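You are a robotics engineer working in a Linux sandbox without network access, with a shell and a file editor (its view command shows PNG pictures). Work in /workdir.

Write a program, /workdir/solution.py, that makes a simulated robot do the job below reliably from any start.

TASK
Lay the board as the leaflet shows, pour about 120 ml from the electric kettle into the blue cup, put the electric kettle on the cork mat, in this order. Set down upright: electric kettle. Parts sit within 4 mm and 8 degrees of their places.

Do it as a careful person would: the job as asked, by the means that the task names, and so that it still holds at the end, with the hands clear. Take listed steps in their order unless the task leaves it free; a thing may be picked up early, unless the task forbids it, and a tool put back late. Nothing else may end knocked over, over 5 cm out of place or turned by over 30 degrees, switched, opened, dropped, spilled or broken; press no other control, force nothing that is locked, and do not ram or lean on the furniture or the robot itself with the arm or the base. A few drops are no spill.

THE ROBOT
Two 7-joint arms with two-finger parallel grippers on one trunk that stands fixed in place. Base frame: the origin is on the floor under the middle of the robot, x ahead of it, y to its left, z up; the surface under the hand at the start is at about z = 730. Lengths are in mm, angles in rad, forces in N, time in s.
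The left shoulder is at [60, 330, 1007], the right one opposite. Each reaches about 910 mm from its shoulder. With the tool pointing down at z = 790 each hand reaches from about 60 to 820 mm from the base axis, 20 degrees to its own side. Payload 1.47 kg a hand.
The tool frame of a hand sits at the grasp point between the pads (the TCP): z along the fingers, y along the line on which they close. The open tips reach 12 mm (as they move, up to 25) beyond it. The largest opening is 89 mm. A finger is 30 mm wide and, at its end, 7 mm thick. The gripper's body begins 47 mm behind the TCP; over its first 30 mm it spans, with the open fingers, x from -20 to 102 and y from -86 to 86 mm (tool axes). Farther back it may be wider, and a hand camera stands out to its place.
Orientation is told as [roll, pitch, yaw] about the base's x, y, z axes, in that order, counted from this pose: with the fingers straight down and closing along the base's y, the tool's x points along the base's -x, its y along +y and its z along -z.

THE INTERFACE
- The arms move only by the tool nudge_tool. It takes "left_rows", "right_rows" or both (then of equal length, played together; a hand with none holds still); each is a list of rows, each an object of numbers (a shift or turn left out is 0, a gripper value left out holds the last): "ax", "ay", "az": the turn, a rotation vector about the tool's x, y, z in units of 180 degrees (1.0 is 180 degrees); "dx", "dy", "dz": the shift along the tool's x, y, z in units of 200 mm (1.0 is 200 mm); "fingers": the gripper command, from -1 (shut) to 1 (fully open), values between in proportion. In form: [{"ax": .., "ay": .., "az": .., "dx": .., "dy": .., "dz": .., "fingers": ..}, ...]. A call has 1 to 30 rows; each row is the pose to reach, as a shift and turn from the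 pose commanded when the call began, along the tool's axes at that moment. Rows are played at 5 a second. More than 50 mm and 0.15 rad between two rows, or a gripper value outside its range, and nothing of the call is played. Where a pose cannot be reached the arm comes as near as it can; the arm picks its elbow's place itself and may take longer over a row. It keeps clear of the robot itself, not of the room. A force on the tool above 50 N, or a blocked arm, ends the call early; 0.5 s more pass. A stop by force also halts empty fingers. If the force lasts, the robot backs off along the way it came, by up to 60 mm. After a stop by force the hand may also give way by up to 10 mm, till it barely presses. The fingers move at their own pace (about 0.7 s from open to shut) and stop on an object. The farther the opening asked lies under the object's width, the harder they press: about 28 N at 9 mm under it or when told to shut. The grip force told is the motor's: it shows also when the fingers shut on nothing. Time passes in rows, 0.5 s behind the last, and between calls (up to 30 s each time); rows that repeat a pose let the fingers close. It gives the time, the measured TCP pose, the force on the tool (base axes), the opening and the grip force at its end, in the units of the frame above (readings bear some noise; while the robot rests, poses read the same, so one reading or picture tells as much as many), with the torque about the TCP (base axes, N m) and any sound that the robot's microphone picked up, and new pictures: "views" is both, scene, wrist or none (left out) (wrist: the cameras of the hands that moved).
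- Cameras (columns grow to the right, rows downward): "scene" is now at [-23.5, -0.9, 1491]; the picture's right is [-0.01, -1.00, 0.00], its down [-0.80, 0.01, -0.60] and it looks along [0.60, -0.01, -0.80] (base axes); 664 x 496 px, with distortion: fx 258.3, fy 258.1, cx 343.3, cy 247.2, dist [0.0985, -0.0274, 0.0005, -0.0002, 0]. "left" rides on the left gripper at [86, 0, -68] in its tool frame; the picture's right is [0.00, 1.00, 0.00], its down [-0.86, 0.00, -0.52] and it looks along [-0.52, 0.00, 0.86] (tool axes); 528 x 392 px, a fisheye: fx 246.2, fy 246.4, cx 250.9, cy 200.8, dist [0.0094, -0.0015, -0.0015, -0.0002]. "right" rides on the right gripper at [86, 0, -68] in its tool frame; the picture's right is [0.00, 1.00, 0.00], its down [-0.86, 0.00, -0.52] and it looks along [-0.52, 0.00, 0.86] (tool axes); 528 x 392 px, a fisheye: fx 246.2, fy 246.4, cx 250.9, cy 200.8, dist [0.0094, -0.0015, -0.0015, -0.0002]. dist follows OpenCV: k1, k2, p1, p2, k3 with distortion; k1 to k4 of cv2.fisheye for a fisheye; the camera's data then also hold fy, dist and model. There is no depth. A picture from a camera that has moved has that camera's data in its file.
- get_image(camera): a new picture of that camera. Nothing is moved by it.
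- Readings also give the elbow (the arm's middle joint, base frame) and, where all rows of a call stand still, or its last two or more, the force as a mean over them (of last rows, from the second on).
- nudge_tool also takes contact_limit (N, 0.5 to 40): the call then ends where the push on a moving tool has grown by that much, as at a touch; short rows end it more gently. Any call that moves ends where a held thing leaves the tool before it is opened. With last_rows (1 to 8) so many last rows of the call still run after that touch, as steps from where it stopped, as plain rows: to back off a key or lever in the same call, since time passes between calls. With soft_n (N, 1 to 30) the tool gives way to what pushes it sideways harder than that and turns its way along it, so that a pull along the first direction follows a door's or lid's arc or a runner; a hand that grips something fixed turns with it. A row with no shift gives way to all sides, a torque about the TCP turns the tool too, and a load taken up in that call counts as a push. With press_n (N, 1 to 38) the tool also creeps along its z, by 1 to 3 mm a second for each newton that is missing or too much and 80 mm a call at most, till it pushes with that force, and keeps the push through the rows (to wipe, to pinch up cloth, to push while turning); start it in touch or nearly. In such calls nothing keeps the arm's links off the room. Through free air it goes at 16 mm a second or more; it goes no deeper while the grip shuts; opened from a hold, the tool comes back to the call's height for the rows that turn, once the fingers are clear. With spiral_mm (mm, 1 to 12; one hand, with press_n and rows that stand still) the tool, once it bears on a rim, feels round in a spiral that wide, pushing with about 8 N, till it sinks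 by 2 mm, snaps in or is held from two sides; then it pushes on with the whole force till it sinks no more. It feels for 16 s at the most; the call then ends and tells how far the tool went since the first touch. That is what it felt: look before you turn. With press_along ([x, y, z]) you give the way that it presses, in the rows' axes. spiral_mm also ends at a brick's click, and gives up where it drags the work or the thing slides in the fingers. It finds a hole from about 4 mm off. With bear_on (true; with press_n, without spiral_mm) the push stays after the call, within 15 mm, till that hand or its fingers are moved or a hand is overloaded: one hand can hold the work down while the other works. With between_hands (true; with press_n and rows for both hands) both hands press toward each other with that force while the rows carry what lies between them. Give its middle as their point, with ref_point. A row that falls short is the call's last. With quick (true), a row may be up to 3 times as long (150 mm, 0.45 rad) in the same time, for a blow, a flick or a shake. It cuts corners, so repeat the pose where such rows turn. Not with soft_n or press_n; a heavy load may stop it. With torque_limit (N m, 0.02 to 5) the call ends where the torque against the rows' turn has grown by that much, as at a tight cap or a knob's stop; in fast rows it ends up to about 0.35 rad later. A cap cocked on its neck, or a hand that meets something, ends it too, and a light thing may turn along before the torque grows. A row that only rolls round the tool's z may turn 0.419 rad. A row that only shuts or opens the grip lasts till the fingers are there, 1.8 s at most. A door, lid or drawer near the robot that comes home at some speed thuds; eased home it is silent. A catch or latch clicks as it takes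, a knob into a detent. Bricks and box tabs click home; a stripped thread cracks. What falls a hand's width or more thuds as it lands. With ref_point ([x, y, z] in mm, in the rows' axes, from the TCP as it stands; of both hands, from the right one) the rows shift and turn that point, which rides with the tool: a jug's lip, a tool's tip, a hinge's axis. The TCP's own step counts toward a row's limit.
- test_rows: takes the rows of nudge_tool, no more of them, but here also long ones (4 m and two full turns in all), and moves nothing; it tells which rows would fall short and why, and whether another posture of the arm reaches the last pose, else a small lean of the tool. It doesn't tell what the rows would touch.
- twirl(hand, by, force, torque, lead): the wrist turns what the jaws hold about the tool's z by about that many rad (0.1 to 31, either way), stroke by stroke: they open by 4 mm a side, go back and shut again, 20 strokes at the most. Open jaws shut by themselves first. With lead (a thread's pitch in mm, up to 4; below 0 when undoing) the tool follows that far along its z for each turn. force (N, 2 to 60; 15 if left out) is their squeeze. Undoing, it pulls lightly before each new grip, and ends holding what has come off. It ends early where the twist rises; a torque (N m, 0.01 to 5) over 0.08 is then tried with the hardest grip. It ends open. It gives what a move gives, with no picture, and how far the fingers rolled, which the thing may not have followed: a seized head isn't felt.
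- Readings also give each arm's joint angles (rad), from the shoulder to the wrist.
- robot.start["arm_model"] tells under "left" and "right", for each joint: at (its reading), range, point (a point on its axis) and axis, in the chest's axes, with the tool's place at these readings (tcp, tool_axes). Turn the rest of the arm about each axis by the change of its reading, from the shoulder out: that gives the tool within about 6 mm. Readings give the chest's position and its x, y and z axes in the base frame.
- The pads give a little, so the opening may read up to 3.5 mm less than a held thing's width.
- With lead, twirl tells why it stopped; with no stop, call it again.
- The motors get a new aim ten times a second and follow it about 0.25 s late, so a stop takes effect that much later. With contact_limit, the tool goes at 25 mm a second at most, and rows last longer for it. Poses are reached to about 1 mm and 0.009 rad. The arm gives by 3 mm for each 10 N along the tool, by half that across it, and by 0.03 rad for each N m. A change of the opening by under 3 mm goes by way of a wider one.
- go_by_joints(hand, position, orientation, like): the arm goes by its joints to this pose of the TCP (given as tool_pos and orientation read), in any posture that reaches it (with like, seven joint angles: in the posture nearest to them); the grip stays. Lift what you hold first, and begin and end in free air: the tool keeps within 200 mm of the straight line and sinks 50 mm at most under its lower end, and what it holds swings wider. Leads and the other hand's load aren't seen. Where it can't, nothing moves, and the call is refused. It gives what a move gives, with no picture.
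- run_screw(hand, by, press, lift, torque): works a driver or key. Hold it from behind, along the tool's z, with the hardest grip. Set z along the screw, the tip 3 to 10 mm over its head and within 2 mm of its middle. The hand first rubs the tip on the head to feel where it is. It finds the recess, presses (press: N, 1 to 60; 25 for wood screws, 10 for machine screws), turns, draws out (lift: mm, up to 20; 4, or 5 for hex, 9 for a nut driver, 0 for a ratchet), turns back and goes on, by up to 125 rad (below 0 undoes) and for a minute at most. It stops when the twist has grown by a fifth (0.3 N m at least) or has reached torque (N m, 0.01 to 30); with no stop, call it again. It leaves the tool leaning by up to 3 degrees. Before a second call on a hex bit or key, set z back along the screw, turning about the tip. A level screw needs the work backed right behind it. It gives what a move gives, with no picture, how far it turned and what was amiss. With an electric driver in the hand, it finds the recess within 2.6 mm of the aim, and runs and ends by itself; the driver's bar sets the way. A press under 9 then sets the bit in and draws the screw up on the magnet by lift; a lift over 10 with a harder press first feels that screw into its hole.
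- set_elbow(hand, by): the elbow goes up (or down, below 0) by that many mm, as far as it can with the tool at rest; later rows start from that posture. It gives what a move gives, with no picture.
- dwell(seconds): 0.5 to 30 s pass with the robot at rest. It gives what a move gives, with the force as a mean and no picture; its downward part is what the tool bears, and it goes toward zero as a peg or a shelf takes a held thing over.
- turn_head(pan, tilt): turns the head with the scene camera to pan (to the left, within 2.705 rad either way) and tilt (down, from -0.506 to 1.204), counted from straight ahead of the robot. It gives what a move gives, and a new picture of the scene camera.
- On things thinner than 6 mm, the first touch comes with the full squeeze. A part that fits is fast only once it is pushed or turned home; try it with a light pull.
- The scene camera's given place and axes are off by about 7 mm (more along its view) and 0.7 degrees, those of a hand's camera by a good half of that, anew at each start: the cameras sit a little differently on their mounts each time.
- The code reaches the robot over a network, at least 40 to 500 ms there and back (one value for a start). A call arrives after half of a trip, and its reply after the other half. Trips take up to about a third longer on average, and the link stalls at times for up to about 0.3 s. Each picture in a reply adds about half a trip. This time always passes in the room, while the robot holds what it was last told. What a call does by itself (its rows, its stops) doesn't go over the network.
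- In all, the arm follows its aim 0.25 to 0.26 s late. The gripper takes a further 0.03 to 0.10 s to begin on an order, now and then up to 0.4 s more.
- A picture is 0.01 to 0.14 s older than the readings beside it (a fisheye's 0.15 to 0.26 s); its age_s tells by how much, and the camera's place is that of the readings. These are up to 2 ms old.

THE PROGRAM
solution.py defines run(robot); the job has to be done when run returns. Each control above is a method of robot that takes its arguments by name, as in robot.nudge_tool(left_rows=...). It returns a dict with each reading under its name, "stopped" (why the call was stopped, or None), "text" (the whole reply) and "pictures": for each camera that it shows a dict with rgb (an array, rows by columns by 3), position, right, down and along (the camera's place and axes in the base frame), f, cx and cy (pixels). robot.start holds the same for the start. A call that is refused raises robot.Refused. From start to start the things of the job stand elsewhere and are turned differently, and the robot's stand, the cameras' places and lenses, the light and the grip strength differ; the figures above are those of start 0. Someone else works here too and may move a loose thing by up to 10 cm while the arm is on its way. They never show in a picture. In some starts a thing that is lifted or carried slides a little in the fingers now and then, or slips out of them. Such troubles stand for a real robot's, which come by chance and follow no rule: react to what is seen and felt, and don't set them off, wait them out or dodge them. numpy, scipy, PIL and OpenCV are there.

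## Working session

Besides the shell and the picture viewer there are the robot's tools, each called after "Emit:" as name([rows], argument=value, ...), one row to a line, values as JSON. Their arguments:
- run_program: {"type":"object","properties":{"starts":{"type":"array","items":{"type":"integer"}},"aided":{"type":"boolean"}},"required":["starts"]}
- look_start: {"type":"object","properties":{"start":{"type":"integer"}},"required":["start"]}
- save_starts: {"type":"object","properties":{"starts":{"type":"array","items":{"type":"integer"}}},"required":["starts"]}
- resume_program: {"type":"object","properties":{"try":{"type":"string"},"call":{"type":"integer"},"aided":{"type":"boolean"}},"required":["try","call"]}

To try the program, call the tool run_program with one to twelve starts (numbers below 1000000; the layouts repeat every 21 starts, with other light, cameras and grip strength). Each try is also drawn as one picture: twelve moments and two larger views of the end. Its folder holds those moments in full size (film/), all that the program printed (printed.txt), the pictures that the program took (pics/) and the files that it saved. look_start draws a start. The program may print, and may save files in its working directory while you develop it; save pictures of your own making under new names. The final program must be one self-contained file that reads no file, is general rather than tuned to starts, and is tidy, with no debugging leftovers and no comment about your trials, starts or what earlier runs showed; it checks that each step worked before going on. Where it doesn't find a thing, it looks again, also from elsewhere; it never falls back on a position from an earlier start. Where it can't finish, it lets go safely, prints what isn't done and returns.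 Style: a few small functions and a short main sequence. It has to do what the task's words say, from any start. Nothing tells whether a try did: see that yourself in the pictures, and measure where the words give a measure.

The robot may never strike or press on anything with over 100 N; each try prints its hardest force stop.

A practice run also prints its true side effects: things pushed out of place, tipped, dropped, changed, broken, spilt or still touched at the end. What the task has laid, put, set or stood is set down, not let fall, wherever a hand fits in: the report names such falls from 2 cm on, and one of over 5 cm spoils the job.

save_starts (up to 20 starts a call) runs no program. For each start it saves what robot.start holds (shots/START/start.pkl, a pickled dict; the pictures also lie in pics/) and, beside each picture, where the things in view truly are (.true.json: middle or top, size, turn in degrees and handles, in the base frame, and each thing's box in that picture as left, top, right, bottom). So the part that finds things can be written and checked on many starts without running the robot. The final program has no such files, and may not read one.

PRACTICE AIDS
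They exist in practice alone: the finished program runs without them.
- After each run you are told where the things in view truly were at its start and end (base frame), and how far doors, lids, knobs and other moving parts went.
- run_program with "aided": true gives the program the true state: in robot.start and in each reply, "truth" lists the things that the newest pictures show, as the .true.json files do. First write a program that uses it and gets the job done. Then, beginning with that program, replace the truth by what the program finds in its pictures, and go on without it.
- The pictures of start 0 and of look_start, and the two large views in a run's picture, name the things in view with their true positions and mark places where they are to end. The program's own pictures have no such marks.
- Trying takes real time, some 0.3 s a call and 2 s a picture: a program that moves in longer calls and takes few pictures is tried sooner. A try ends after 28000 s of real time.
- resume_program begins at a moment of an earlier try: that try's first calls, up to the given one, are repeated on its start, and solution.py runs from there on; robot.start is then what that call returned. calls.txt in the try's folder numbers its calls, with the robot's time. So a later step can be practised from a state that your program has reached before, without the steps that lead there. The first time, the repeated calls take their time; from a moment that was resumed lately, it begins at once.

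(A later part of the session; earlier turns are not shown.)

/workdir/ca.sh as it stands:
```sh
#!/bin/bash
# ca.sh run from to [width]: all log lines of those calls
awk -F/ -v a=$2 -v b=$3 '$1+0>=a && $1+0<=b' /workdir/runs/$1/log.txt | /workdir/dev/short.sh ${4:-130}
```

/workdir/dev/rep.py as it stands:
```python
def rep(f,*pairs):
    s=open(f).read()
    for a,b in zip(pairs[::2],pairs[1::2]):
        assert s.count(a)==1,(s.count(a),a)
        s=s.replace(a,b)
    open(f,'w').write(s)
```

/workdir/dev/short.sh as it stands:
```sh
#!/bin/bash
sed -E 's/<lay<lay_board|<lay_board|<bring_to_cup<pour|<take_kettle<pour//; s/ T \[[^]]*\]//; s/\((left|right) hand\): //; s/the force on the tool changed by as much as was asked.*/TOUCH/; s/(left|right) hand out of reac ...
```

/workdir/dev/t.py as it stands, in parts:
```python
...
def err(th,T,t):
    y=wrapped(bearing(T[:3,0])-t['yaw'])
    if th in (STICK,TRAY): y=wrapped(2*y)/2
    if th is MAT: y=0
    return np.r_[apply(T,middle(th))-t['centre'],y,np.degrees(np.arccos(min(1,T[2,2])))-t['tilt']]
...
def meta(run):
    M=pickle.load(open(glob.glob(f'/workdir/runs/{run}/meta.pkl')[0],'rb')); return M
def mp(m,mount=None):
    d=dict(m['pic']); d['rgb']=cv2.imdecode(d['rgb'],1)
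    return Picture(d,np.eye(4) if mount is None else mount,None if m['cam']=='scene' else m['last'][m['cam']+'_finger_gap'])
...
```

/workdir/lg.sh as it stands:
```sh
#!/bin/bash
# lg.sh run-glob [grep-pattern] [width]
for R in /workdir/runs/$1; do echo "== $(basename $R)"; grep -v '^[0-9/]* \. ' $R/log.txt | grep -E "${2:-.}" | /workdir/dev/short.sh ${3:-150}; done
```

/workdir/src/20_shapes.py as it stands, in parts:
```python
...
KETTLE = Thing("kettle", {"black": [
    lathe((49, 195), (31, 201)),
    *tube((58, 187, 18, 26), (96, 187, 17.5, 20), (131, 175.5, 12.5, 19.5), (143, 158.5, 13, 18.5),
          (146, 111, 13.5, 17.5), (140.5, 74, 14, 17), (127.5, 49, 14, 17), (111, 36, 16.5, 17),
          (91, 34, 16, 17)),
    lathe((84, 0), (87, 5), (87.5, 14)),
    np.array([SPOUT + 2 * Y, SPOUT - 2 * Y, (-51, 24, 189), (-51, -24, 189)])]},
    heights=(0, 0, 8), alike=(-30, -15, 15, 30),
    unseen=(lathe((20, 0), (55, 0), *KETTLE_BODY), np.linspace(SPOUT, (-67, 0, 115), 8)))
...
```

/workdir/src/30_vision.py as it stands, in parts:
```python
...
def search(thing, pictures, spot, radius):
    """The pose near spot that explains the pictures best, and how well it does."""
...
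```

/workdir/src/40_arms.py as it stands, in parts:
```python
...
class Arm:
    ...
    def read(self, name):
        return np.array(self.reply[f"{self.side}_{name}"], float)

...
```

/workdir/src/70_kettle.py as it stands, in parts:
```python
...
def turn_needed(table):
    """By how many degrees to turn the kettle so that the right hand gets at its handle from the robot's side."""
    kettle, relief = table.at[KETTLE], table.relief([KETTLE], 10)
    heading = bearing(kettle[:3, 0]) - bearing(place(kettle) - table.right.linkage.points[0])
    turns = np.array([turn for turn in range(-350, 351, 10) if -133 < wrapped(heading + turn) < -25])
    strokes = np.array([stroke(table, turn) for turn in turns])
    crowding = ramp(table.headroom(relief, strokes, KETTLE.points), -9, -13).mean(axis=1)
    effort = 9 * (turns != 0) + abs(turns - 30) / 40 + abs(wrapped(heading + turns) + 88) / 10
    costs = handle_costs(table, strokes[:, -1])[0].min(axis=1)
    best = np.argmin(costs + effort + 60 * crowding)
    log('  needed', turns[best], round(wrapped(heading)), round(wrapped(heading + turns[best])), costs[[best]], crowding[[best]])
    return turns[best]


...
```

```bash
cd /workdir && cat > /tmp/e.py <<'E'
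exec(open('/workdir/dev/rep.py').read())
rep('src/20_shapes.py','heights=(0, 0, 8), alike=(-30, -15, 15, 30),','alike=(-30, -15, 15, 30),')
rep('src/70_kettle.py','-9, -13)','-1, -5)')
E
python3 /tmp/e.py; cat > /tmp/a.py <<'E'
exec(open('/workdir/dev/lay21.py').read())
for run in ['020_start25','018_start14']:
    M=meta(run); p=mp(M[1]); t=M[0]['truth']['electric kettle']
    rs=[search(KETTLE,[p],np.array([520,-370]),320) for _ in range(10)]
    print(run,*['q%.2f e%d'%(q,norm(err(KETTLE,f,t)[:2])) for f,q in rs])
E
python3 /tmp/a.py; grep -h 'search kettle.*\] find\|settle kettle' runs/020*/log.txt | dev/short.sh 70 | awk '{print $2,$7,$8,$9,$10,$11}' | paste - - - - | head -20; grep -h 'search.*survey' runs/020*/log.txt | awk '{for(i=1;i<=NF;i++) if($i=="q" && $(i+1)<0.78) print}' | dev/short.sh 100 | head -20; ./lg.sh 020_start27 'drink|serving' 100 | head -12; ./ca.sh 020_start36 84 92 120;  ./lg.sh 020_start36 'seated' 100 | head -20
```

```text
020_start25 q0.84 e32 q0.84 e32 q0.84 e32 q0.83 e32 q0.84 e32 q0.83 e32 q0.84 e32 q0.83 e32 q0.84 e32 q0.84 e32
018_start14 q0.94 e23 q0.94 e23 q0.94 e23 q0.94 e23 q0.94 e23 q0.94 e23 q0.94 e23 q0.94 e23 q0.94 e24 q0.94 e24
search 0.56 [-5.6 -4.2 0.5 -0.5	settle 0.45 [-5.4 -4. 0.5 -0.3	search 0.67 [-6.3 -3.8 0.5 0.2	settle 0.53 [-6.3 -3.8 0.5 0.3
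search 0.77 [-3. 0. 8.5 -0.5	settle 0.70 [-2.7 0.3 8.5 -0.9	search 0.70 [-5.2 1.2 8.5 0.4	settle 0.61 [-5. 1.3 8.5 -0.
search 0.82 [-4.2 -1.7 8.5 0.2	settle 0.62 [-4.3 -1.6 8.5 0.3	search 0.61 [-4.4 -0.8 0.5 -0.6	settle 0.51 [-4. -1.2 0.5 -0.5
search 0.86 [1.2 -0. 0.5 0.9	settle 0.79 [1.8 0. 0.5 1.2	search 0.86 [-0.5 -0.7 0.5 -0.1	settle 0.79 [-0.8 -0.8 0.5 -0.3
search 0.89 [-0.2 -0.9 0.5 -0.9	settle 0.76 [-0.4 -0.7 0.5 -1.1	search 0.71 [1.7 -2.8 0.5 1.2	settle 0.70 [1.4 -2.6 0.5 1.3
search 0.74 [0.3 -3.5 0.5 -0.8	settle 0.61 [-0.3 -3.1 0.5 -0.8	search 0.68 [1.3 -3. 0.5 -0.4	settle 0.61 [1. -2.5 0.5 -0.3
search 0.69 [0.2 -3.1 0.5 -0.9	settle 0.61 [0.8 -3. 0.5 -0.5	search 0.76 [-3.6 -1. 0.5 -0.5	settle 0.70 [-3.3 -1. 0.5 -0.4
search 0.80 [-1.1 -2.7 0.5 -2.1	settle 0.67 [-1.2 -2.9 0.5 -1.7	search 0.37 [9.4 -9.7 -7.5 -6.9	search 0.59 [-0.5 -2.6 0.5 -1.4
settle 0.54 [-0.9 -2.8 0.5 -0.8	search 0.62 [-0.5 -2.9 0.5 -1.5	settle 0.56 [-0.9 -3.2 0.5 -1.2	search 0.60 [-0.1 -3. 0.5 -1.1
settle 0.55 [-0.5 -3.1 0.5 -0.7	search 0.79 [-0.8 -2.7 0.5 -1.1	settle 0.69 [-0.5 -2.6 0.5 -1.	search 0.70 [-5.2 0.7 0.5 0.3
settle 0.56 [-5.5 1.3 0.5 0.1	search 0.62 [-9. -1.7 0.5 0.4	settle 0.48 [-8.9 -1.4 0.5 0.4	search 0.60 [-0.9 1.7 0.5 -0.8
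settle 0.63 [-0.7 1.9 0.5 -0.8	search 0.72 [-1.6 -0.1 0.5 -0.	settle 0.62 [-1.8 0.3 0.5 -0.	search 0.87 [-0.2 0.6 0.5 0.2
settle 0.72 [0.2 0.6 0.5 0.	search 0.84 [-1.1 -0.8 0.5 0.3	settle 0.69 [-1.3 -1. 0.5 0.2	search 0.73 [-1.4 -2.1 0.5 0.4
settle 0.69 [-1.3 -2.3 0.5 0.4	search 0.81 [-3.2 1.4 0.5 0.7	settle 0.72 [-3.2 1.1 0.5 1.	search 0.70 [-4.3 6.6 0.5 -2.1
settle 0.59 [-3.9 6.4 0.5 -2.1	search 0.66 [-2.8 4.7 0.5 0.5	settle 0.53 [-2.8 4.6 0.5 0.5	
3/5 search kettle pic 0 q 0.44 [-423.3 924.8 0.5 -123.1 0.] survey
4/12 search kettle pic 1 q 0.43 [-432.9 446.8 0.5 37.2 0.] survey
5/16 search kettle pic 2 q 0.38 [-431.4 921.6 8.5 -122.8 0.] survey
6/19 search kettle pic 3 q 0.41 [-453.6 485.1 8.5 15.1 0.] survey
392/799 search kettle pic 120 q 0.77 [-5.3 -12.5 0.5 -1.3 0.] survey<places<find<take_kettle<put_on_
330/540 search kettle pic 103 q 0.68 [10.5 -11.6 -7.5 -0.6 0.] survey<look_over
331/543 search kettle pic 104 q 0.72 [3.5 -3.5 0.5 0.1 0.] survey<look_over
== 020_start27
3/5 search serving board pic 0 q 0.96 [3.9 3.4 0. 0.4 0.] survey
12/27 search serving board pic 4 q 0.65 [2.1 1.1 0. -1.1 0.] calibrate
20/41 search serving board pic 7 q 0.38 [-4.6 -5.7 0. 0.6 0.] calibrate
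20/41 refine serving board pic 7 q 0.94 [0.5 -0.6 0. 0.7 0.] calibrate
28/55 search drink stick pic 10 q 0.72 [0.1 -1.5 0.5 0.6 0.] find
28/55 grasp drink stick 8 7.442760076881694 9.299774318050069e-05 [0. 0. -1.]
33/62 refine drink stick pic 11 q 0.68 [-0.3 0.4 6.2 1.1 5.1] seize
35/66 refine drink stick pic 12 q 0.63 [-0.2 4.9 0. -0.3 1.6] seize
35/66 settle drink stick pic 12 q 0.71 [-0. -1.5 0.5 0.2 0.] seize
43/82 inhand drink stick [-1.5 -0.4 -0.2 -0.1 -0.8]
43/82 refine serving board pic 13 q 0.89 [1.3 -1. 0. 0.6 0.] track<set_in_place
84/142 . nu l [329.2 218.9 778.5] F [0.3 -0.8 0.2] g 18.4 0.0 move_exactly<seize
85/144 . nu l [329.2 218.9 778.4] F [0.7 0. -1.1] g 6.9 27.1 grip<seize
86/146 . nu l [328.8 219.5 820.8] F [0.7 -0.3 -0.4] g 6.9 27.5 set_in_place
87/150 . nu l [415.6 1.2 813.7] F [-0.2 -0.4 -0.3] g 6.3 0.0 carry<set_in_place
88/151 ! nu l [415.5 2.3 807.] F [-0.1 -0.1 -0.4] g 0.2 21.4 set_in_place row 3 the held thing left the tool; the comman
89/153 . nu l [415.5 2.3 807.] F [-0.4 -1. 0.5] g 18.0 0.0 grip<let_go<set_in_place
90/155 . nu l [415.6 2.5 882.5] F [0.9 -0.5 -0.1] g 18.0 0.0 let_go<set_in_place
91/156 . nu l [416.3 2.5 950.] F [-0.5 0.8 0.7] g 18.0 0.1 travel<circle<circle_board<first_misplaced<lay
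92/158 . go l [357.1 27.1 950.1] F [0.9 -0.1 0.] g 18.0 0.1 travel<circle<circle_board<first_misplaced
== 020_start36
66/111 seated? drink stick [1.2 -0.8 0.6] [1.5 0.4] q0.63
66/111 seated? teaspoon [-0.1 2.4 0.6] [2.4 3.5] q0.01
101/172 seated? drink stick [1. -0.4 0.4] [1.1 0.4] q0.67
101/172 seated? teaspoon [-4. -14.7 0.6] [15.2 2.6] q0.90
139/237 seated? drink stick [1.3 -0.7 -0.1] [1.5 1.4] q0.63
139/237 seated? teaspoon [0.4 -0.5 0.5] [0.7 2.2] q0.90
139/237 seated? blue cup [0. 0. 0.] [0. 0.] q0.00
176/311 seated? drink stick [1.3 -0.9 -0.1] [1.6 3.2] q0.61
176/311 seated? teaspoon [0.1 -0.3 1.1] [0.6 3.5] q0.85
176/311 seated? blue cup [2.4 -1.2 0.7] [2.7 6.1] q0.64
214/376 seated? drink stick [1.1 -0.5 -0.4] [1.2 0.5] q0.69
214/376 seated? teaspoon [1.1 -0.3 -0.7] [1.1 2.2] q0.83
214/376 seated? blue cup [0.6 -2.2 0.4] [2.3 1.2] q0.66
335/559 seated? drink stick [1. -0.5 -0.1] [1.1 1.6] q0.61
335/559 seated? teaspoon [0.2 0.1 1.] [0.5 2.6] q0.88
335/559 seated? blue cup [0.5 -1.8 1.3] [1.9 0.8] q0.77
```

```bash
cd /workdir && wc -l src/* && cat build.sh sm.sh lg.sh ca.sh
```

```text
   99 src/10_geometry.py
  103 src/20_shapes.py
  251 src/30_vision.py
  211 src/40_arms.py
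  151 src/50_table.py
  167 src/60_lay.py
  118 src/70_kettle.py
  151 src/80_pour.py
   34 src/90_main.py
 1285 total
#!/bin/bash
# ./build.sh dev [extra.py] | final
cd /workdir; cat src/*.py > solution.py
[ -n "$2" ] && cat $2 >> solution.py
[ "$1" = dev ] && cat dev/shim.py >> solution.py
python3 -m py_compile solution.py && wc -l solution.py
#!/bin/bash
# sm.sh runglob: one-line-per-event summary
for R in /workdir/runs/$1; do L=$R/log.txt
echo "== $(basename $R) grasps: $(grep -oP '  grasp \K(drink|teas|blue)' $L | cut -c1 | tr -d '\n') turns $(grep -c ' turning ' $L) dabs $(grep -c '[0-9] feel_into' $L) $(grep -oP '  heading \S+' $L | tr -d '\n') $(grep -oP '=water.*' $L| tr -d '\n') $(cat $R/printed.txt | head -2)"
grep -E '=FINAL|=weight|left the tool|CRASH|MOVED|passed its limit|blocked' $L | head -${2:-6} | /workdir/dev/short.sh 140
done
#!/bin/bash
# lg.sh run-glob [grep-pattern] [width]
for R in /workdir/runs/$1; do echo "== $(basename $R)"; grep -v '^[0-9/]* \. ' $R/log.txt | grep -E "${2:-.}" | /workdir/dev/short.sh ${3:-150}; done
#!/bin/bash
# ca.sh run from to [width]: all log lines of those calls
awk -F/ -v a=$2 -v b=$3 '$1+0>=a && $1+0<=b' /workdir/runs/$1/log.txt | /workdir/dev/short.sh ${4:-130}
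```

```bash
cd /workdir && cat src/10_geometry* src/20_shapes* 
```

```text
"""Lay the serving board, pour 120 ml into the blue cup, stand the kettle on the cork mat.

Things are found by fitting their shapes to edges in the pictures. The left hand lays the
board and then watches while the right hand pours. Lengths are in mm, poses are 4 x 4 matrices.
"""
from dataclasses import dataclass, replace
from itertools import product

import cv2
import numpy as np
from numpy.linalg import inv, norm
from scipy.spatial.transform import Rotation

X, Y, Z = np.eye(3)
TABLE = 730.0
RANDOM = np.random.default_rng(0)


class Trouble(Exception):
    """A step could not be done."""


# ---------------------------------------------------------------- geometry

def pose(at=(0, 0, 0), turn=(0, 0, 0)):
    """A pose, or a stack of poses, from a position and a rotation vector."""
    at, turn = np.broadcast_arrays(np.asarray(at, float), np.asarray(turn, float))
    result = np.zeros(at.shape[:-1] + (4, 4))
    result[..., :3, :3] = Rotation.from_rotvec(turn.copy()).as_matrix()
    result[..., :3, 3], result[..., 3, 3] = at, 1
    return result


def spin(axis, degrees):
    return pose(turn=np.multiply.outer(np.radians(degrees), axis))


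def about(point, turn):
    return pose(point) @ turn @ pose(-point)


def lifted(frame, height):
    return pose(Z * height) @ frame


def place(frame):
    return frame[..., :3, 3]


def turn_of(frame):
    return Rotation.from_matrix(frame[..., :3, :3]).as_rotvec()


def apply(frame, points):
    points = np.asarray(points, float)
    shift = place(frame) if points.ndim == 1 else place(frame)[..., None, :]
    return points @ frame[..., :3, :3].swapaxes(-1, -2) + shift


def unit(vector):
    return vector / np.maximum(norm(vector, axis=-1, keepdims=True), 1e-9)


def bearing(vector):
    return np.degrees(np.arctan2(vector[1], vector[0]))


def tilt_of(axis):
    return np.degrees(np.arccos(np.clip(axis[2], -1, 1)))


def wrapped(degrees, middle=0):
    return (degrees - middle + 180) % 360 + middle - 180


def apart(a, b):
    """How far two poses differ, in mm and in degrees."""
    return norm(place(a) - place(b)), np.degrees(norm(turn_of(inv(a) @ b)))


def near(a, b, mm, degrees):
    return bool(np.all(np.less(apart(a, b), (mm, degrees))))


def between(start, end, step=40, turn=0.12):
    """Evenly spaced poses that lead from start to end."""
    shift, twist = place(inv(start) @ end), turn_of(inv(start) @ end)
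    count = int(max(norm(shift) / step, norm(twist) / turn)) + 1
    return [start @ pose(shift * i / count, twist * i / count) for i in range(1, count + 1)]


def ramp(value, zero, one):
    return np.clip((value - zero) / (one - zero), 0, 1)


DOWN = spin(Y, 180)
HAND_CAMERA = pose([86, 0, -68]) @ spin(Y, -31.2)


# ---------------------------------------------------------------- the things and their shapes

def ring(radius, z, count=40):
    return apply(spin(Z, np.arange(count) * 360 / count), [radius, 0, z])


def lathe(*profile):
    return np.vstack([ring(radius, z) for radius, z in profile])


def box(xs, ys, zs):
    return np.array(list(product(xs, ys, zs)), float)


def slab(half_x, half_y, corner, heights):
    points = apply(spin(Z, 9), np.vstack([ring(corner, z, 20) for z in heights]))
    return points + np.sign(points) * [half_x - corner, half_y - corner, 0]


def tube(*nodes):
    """Convex pieces of a bar in the x-z plane; a node is x, z, half thickness, half width."""
    ball = np.vstack([ring(np.cos(a), np.sin(a), 12) for a in np.radians([-80, -40, 0, 40, 80])])
    balls = [ball[:, [0, 2, 1]] * [thick, wide, thick] + [x, 0, z] for x, z, thick, wide in nodes]
    return [np.vstack(pair) for pair in zip(balls, balls[1:])]


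LEVEL, FREE = (1, 1, 0, 0, 0, 1), (1, 1, 1, 1, 1, 1)


@dataclass(eq=False)
class Thing:
    name: str
    pieces: dict             # colour -> convex point sets, the main piece first
    freedom: tuple = LEVEL   # how freely it shifts along and turns about its own axes
    heights: tuple = (0,)    # the surfaces it may stand on, above the table
    tilts: tuple = (0,)      # how it may lean, in degrees
    alike: tuple = ()        # turns that look much the same, in degrees
    enough: float = 0.5      # the share of its outline that must be seen
    unseen: tuple = ()       # pieces that take up room but have no colour of their own

    def __post_init__(self):
        self.colour, self.main = next(iter(self.pieces.items()))
        self.middle = self.main[0].mean(axis=0)
        self.solids = [*self.main, *self.unseen]
        self.points = np.vstack(self.solids)


BOARD = Thing("serving board", {
    "brown": [slab(100.3, 85.2, 15.5, (2, 11)), box((-56.7, -13), (51.3, 72.5), (12, 40))],
    "hole": [box((-47, -23), (58, 66), (40,))]}, alike=(90, 180, 270))
TRAY = Thing("crockery board", {"grey": [slab(120, 95, 2, (0, 8))]}, alike=(90,), enough=0.4)
MAT = Thing("cork mat", {"cork": [lathe((90, 1), (90, 7))]})
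STICK = Thing("drink stick", {"orange": [np.vstack([
    box((-11, 11), (-3.5, 3.5), (28, 76)), box((-11, 11), (-0.6, 0.6), (0, 105))])]},
    FREE, heights=(0, 8, 12), tilts=(0, 0, 75, 90), alike=(45, 90, 135))
SPOON = Thing("teaspoon", {"steel": [
    lathe((1, 10.3), (0.7, 4), (0.25, 0.5)) * [24.4, 14.3, 1] + [50, 0, 0],
    *tube((-73, 1.5, 1.2, 4.5), (-50, 1.2, 1.2, 4.7), (-10, 9, 1.2, 3), (27, 14.3, 1.2, 2.1))]},
    (1, 1, 1, 0.5, 0.2, 1), heights=(0, 8, 12, 20), alike=(180,))
CUP_BODY = [(25, 8), (33, 19), (36.3, 35), (38.4, 56), (40, 71.3)]
CUP_HANDLE = [(38, 0, 61), (52, 0, 60), (62, 0, 54), (65.6, 0, 43), (61, 0, 32), (50, 0, 26), (33, 0, 24.5)]
CUP = Thing("blue cup", {"blue": [
    lathe(*CUP_BODY), lathe((26.5, 0), (26.5, 9)), *tube(*[(x, z, 3.6, 4.1) for x, _, z in CUP_HANDLE])]},
    FREE, heights=(0, 8, 12), tilts=(0, 0, 15, 40, 85), alike=tuple(range(20, 360, 20)))
KETTLE_BODY = [(86, 14), (84, 30), (82, 45), (79, 62), (75, 80), (71, 97), (67, 115), (59, 150), (51, 188)]
SPOUT = np.array([-80, 0, 187])
KETTLE = Thing("kettle", {"black": [
    lathe((49, 195), (31, 201)),
    *tube((58, 187, 18, 26), (96, 187, 17.5, 20), (131, 175.5, 12.5, 19.5), (143, 158.5, 13, 18.5),
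          (146, 111, 13.5, 17.5), (140.5, 74, 14, 17), (127.5, 49, 14, 17), (111, 36, 16.5, 17),
          (91, 34, 16, 17)),
    lathe((84, 0), (87, 5), (87.5, 14)),
    np.array([SPOUT + 2 * Y, SPOUT - 2 * Y, (-51, 24, 189), (-51, -24, 189)])]},
    alike=(-30, -15, 15, 30),
    unseen=(lathe((20, 0), (55, 0), *KETTLE_BODY), np.linspace(SPOUT, (-67, 0, 115), 8)))

# What the leaflet shows, in its order: each part's place in the frame of the serving board.
LEAFLET = {STICK: pose([-35, 62, 12]),
           SPOON: pose([70, 0, 12]) @ spin(Z, 90),
           CUP: pose([-35, -25, 12])}

# How much a pixel looks like a colour, from its redness, yellowness and lightness
# (logarithms, counted from those of the table).
COLOURS = {
    "brown": lambda red, yellow, light: ramp(red, 0.02, 0.16) * ramp(light, -0.35, -0.7),
    "hole": lambda red, yellow, light: ramp(light - surroundings(light, 31), -0.1, -0.7),
    "grey": lambda red, yellow, light: ramp(red, -0.1, -0.17) * ramp(red, -0.45, -0.3),
    "cork": lambda red, yellow, light: ramp(red, 0.03, 0.15) * (1 + ramp(light, -1.1, -0.6)) / 2,
    "orange": lambda red, yellow, light: np.maximum(
        ramp(red, 0.1, 0.3) * ramp(red + yellow, 0.35, 0.8),
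        ramp(red, 0.1, 0.22) * ramp(surroundings(red, 61), 0.21, 0.09)),
    "blue": lambda red, yellow, light: ramp(red + yellow, 0, -1.1),
    "black": lambda red, yellow, light: ramp(light, -0.45, -1.7),
    "steel": lambda red, yellow, light: np.maximum(
        ramp(yellow, -0.08, -0.22) * ramp(red, -0.19, -0.13) * ramp(red, 0.12, 0.02),
        ramp(abs(light - surroundings(light, 21)), 0.1, 0.4) * ramp(yellow, 0, -0.12)),
}


def surroundings(tone, size):
    return cv2.medianBlur(np.uint8(ramp(tone, -4, 1) * 255), size) / np.float32(51) - 4
```

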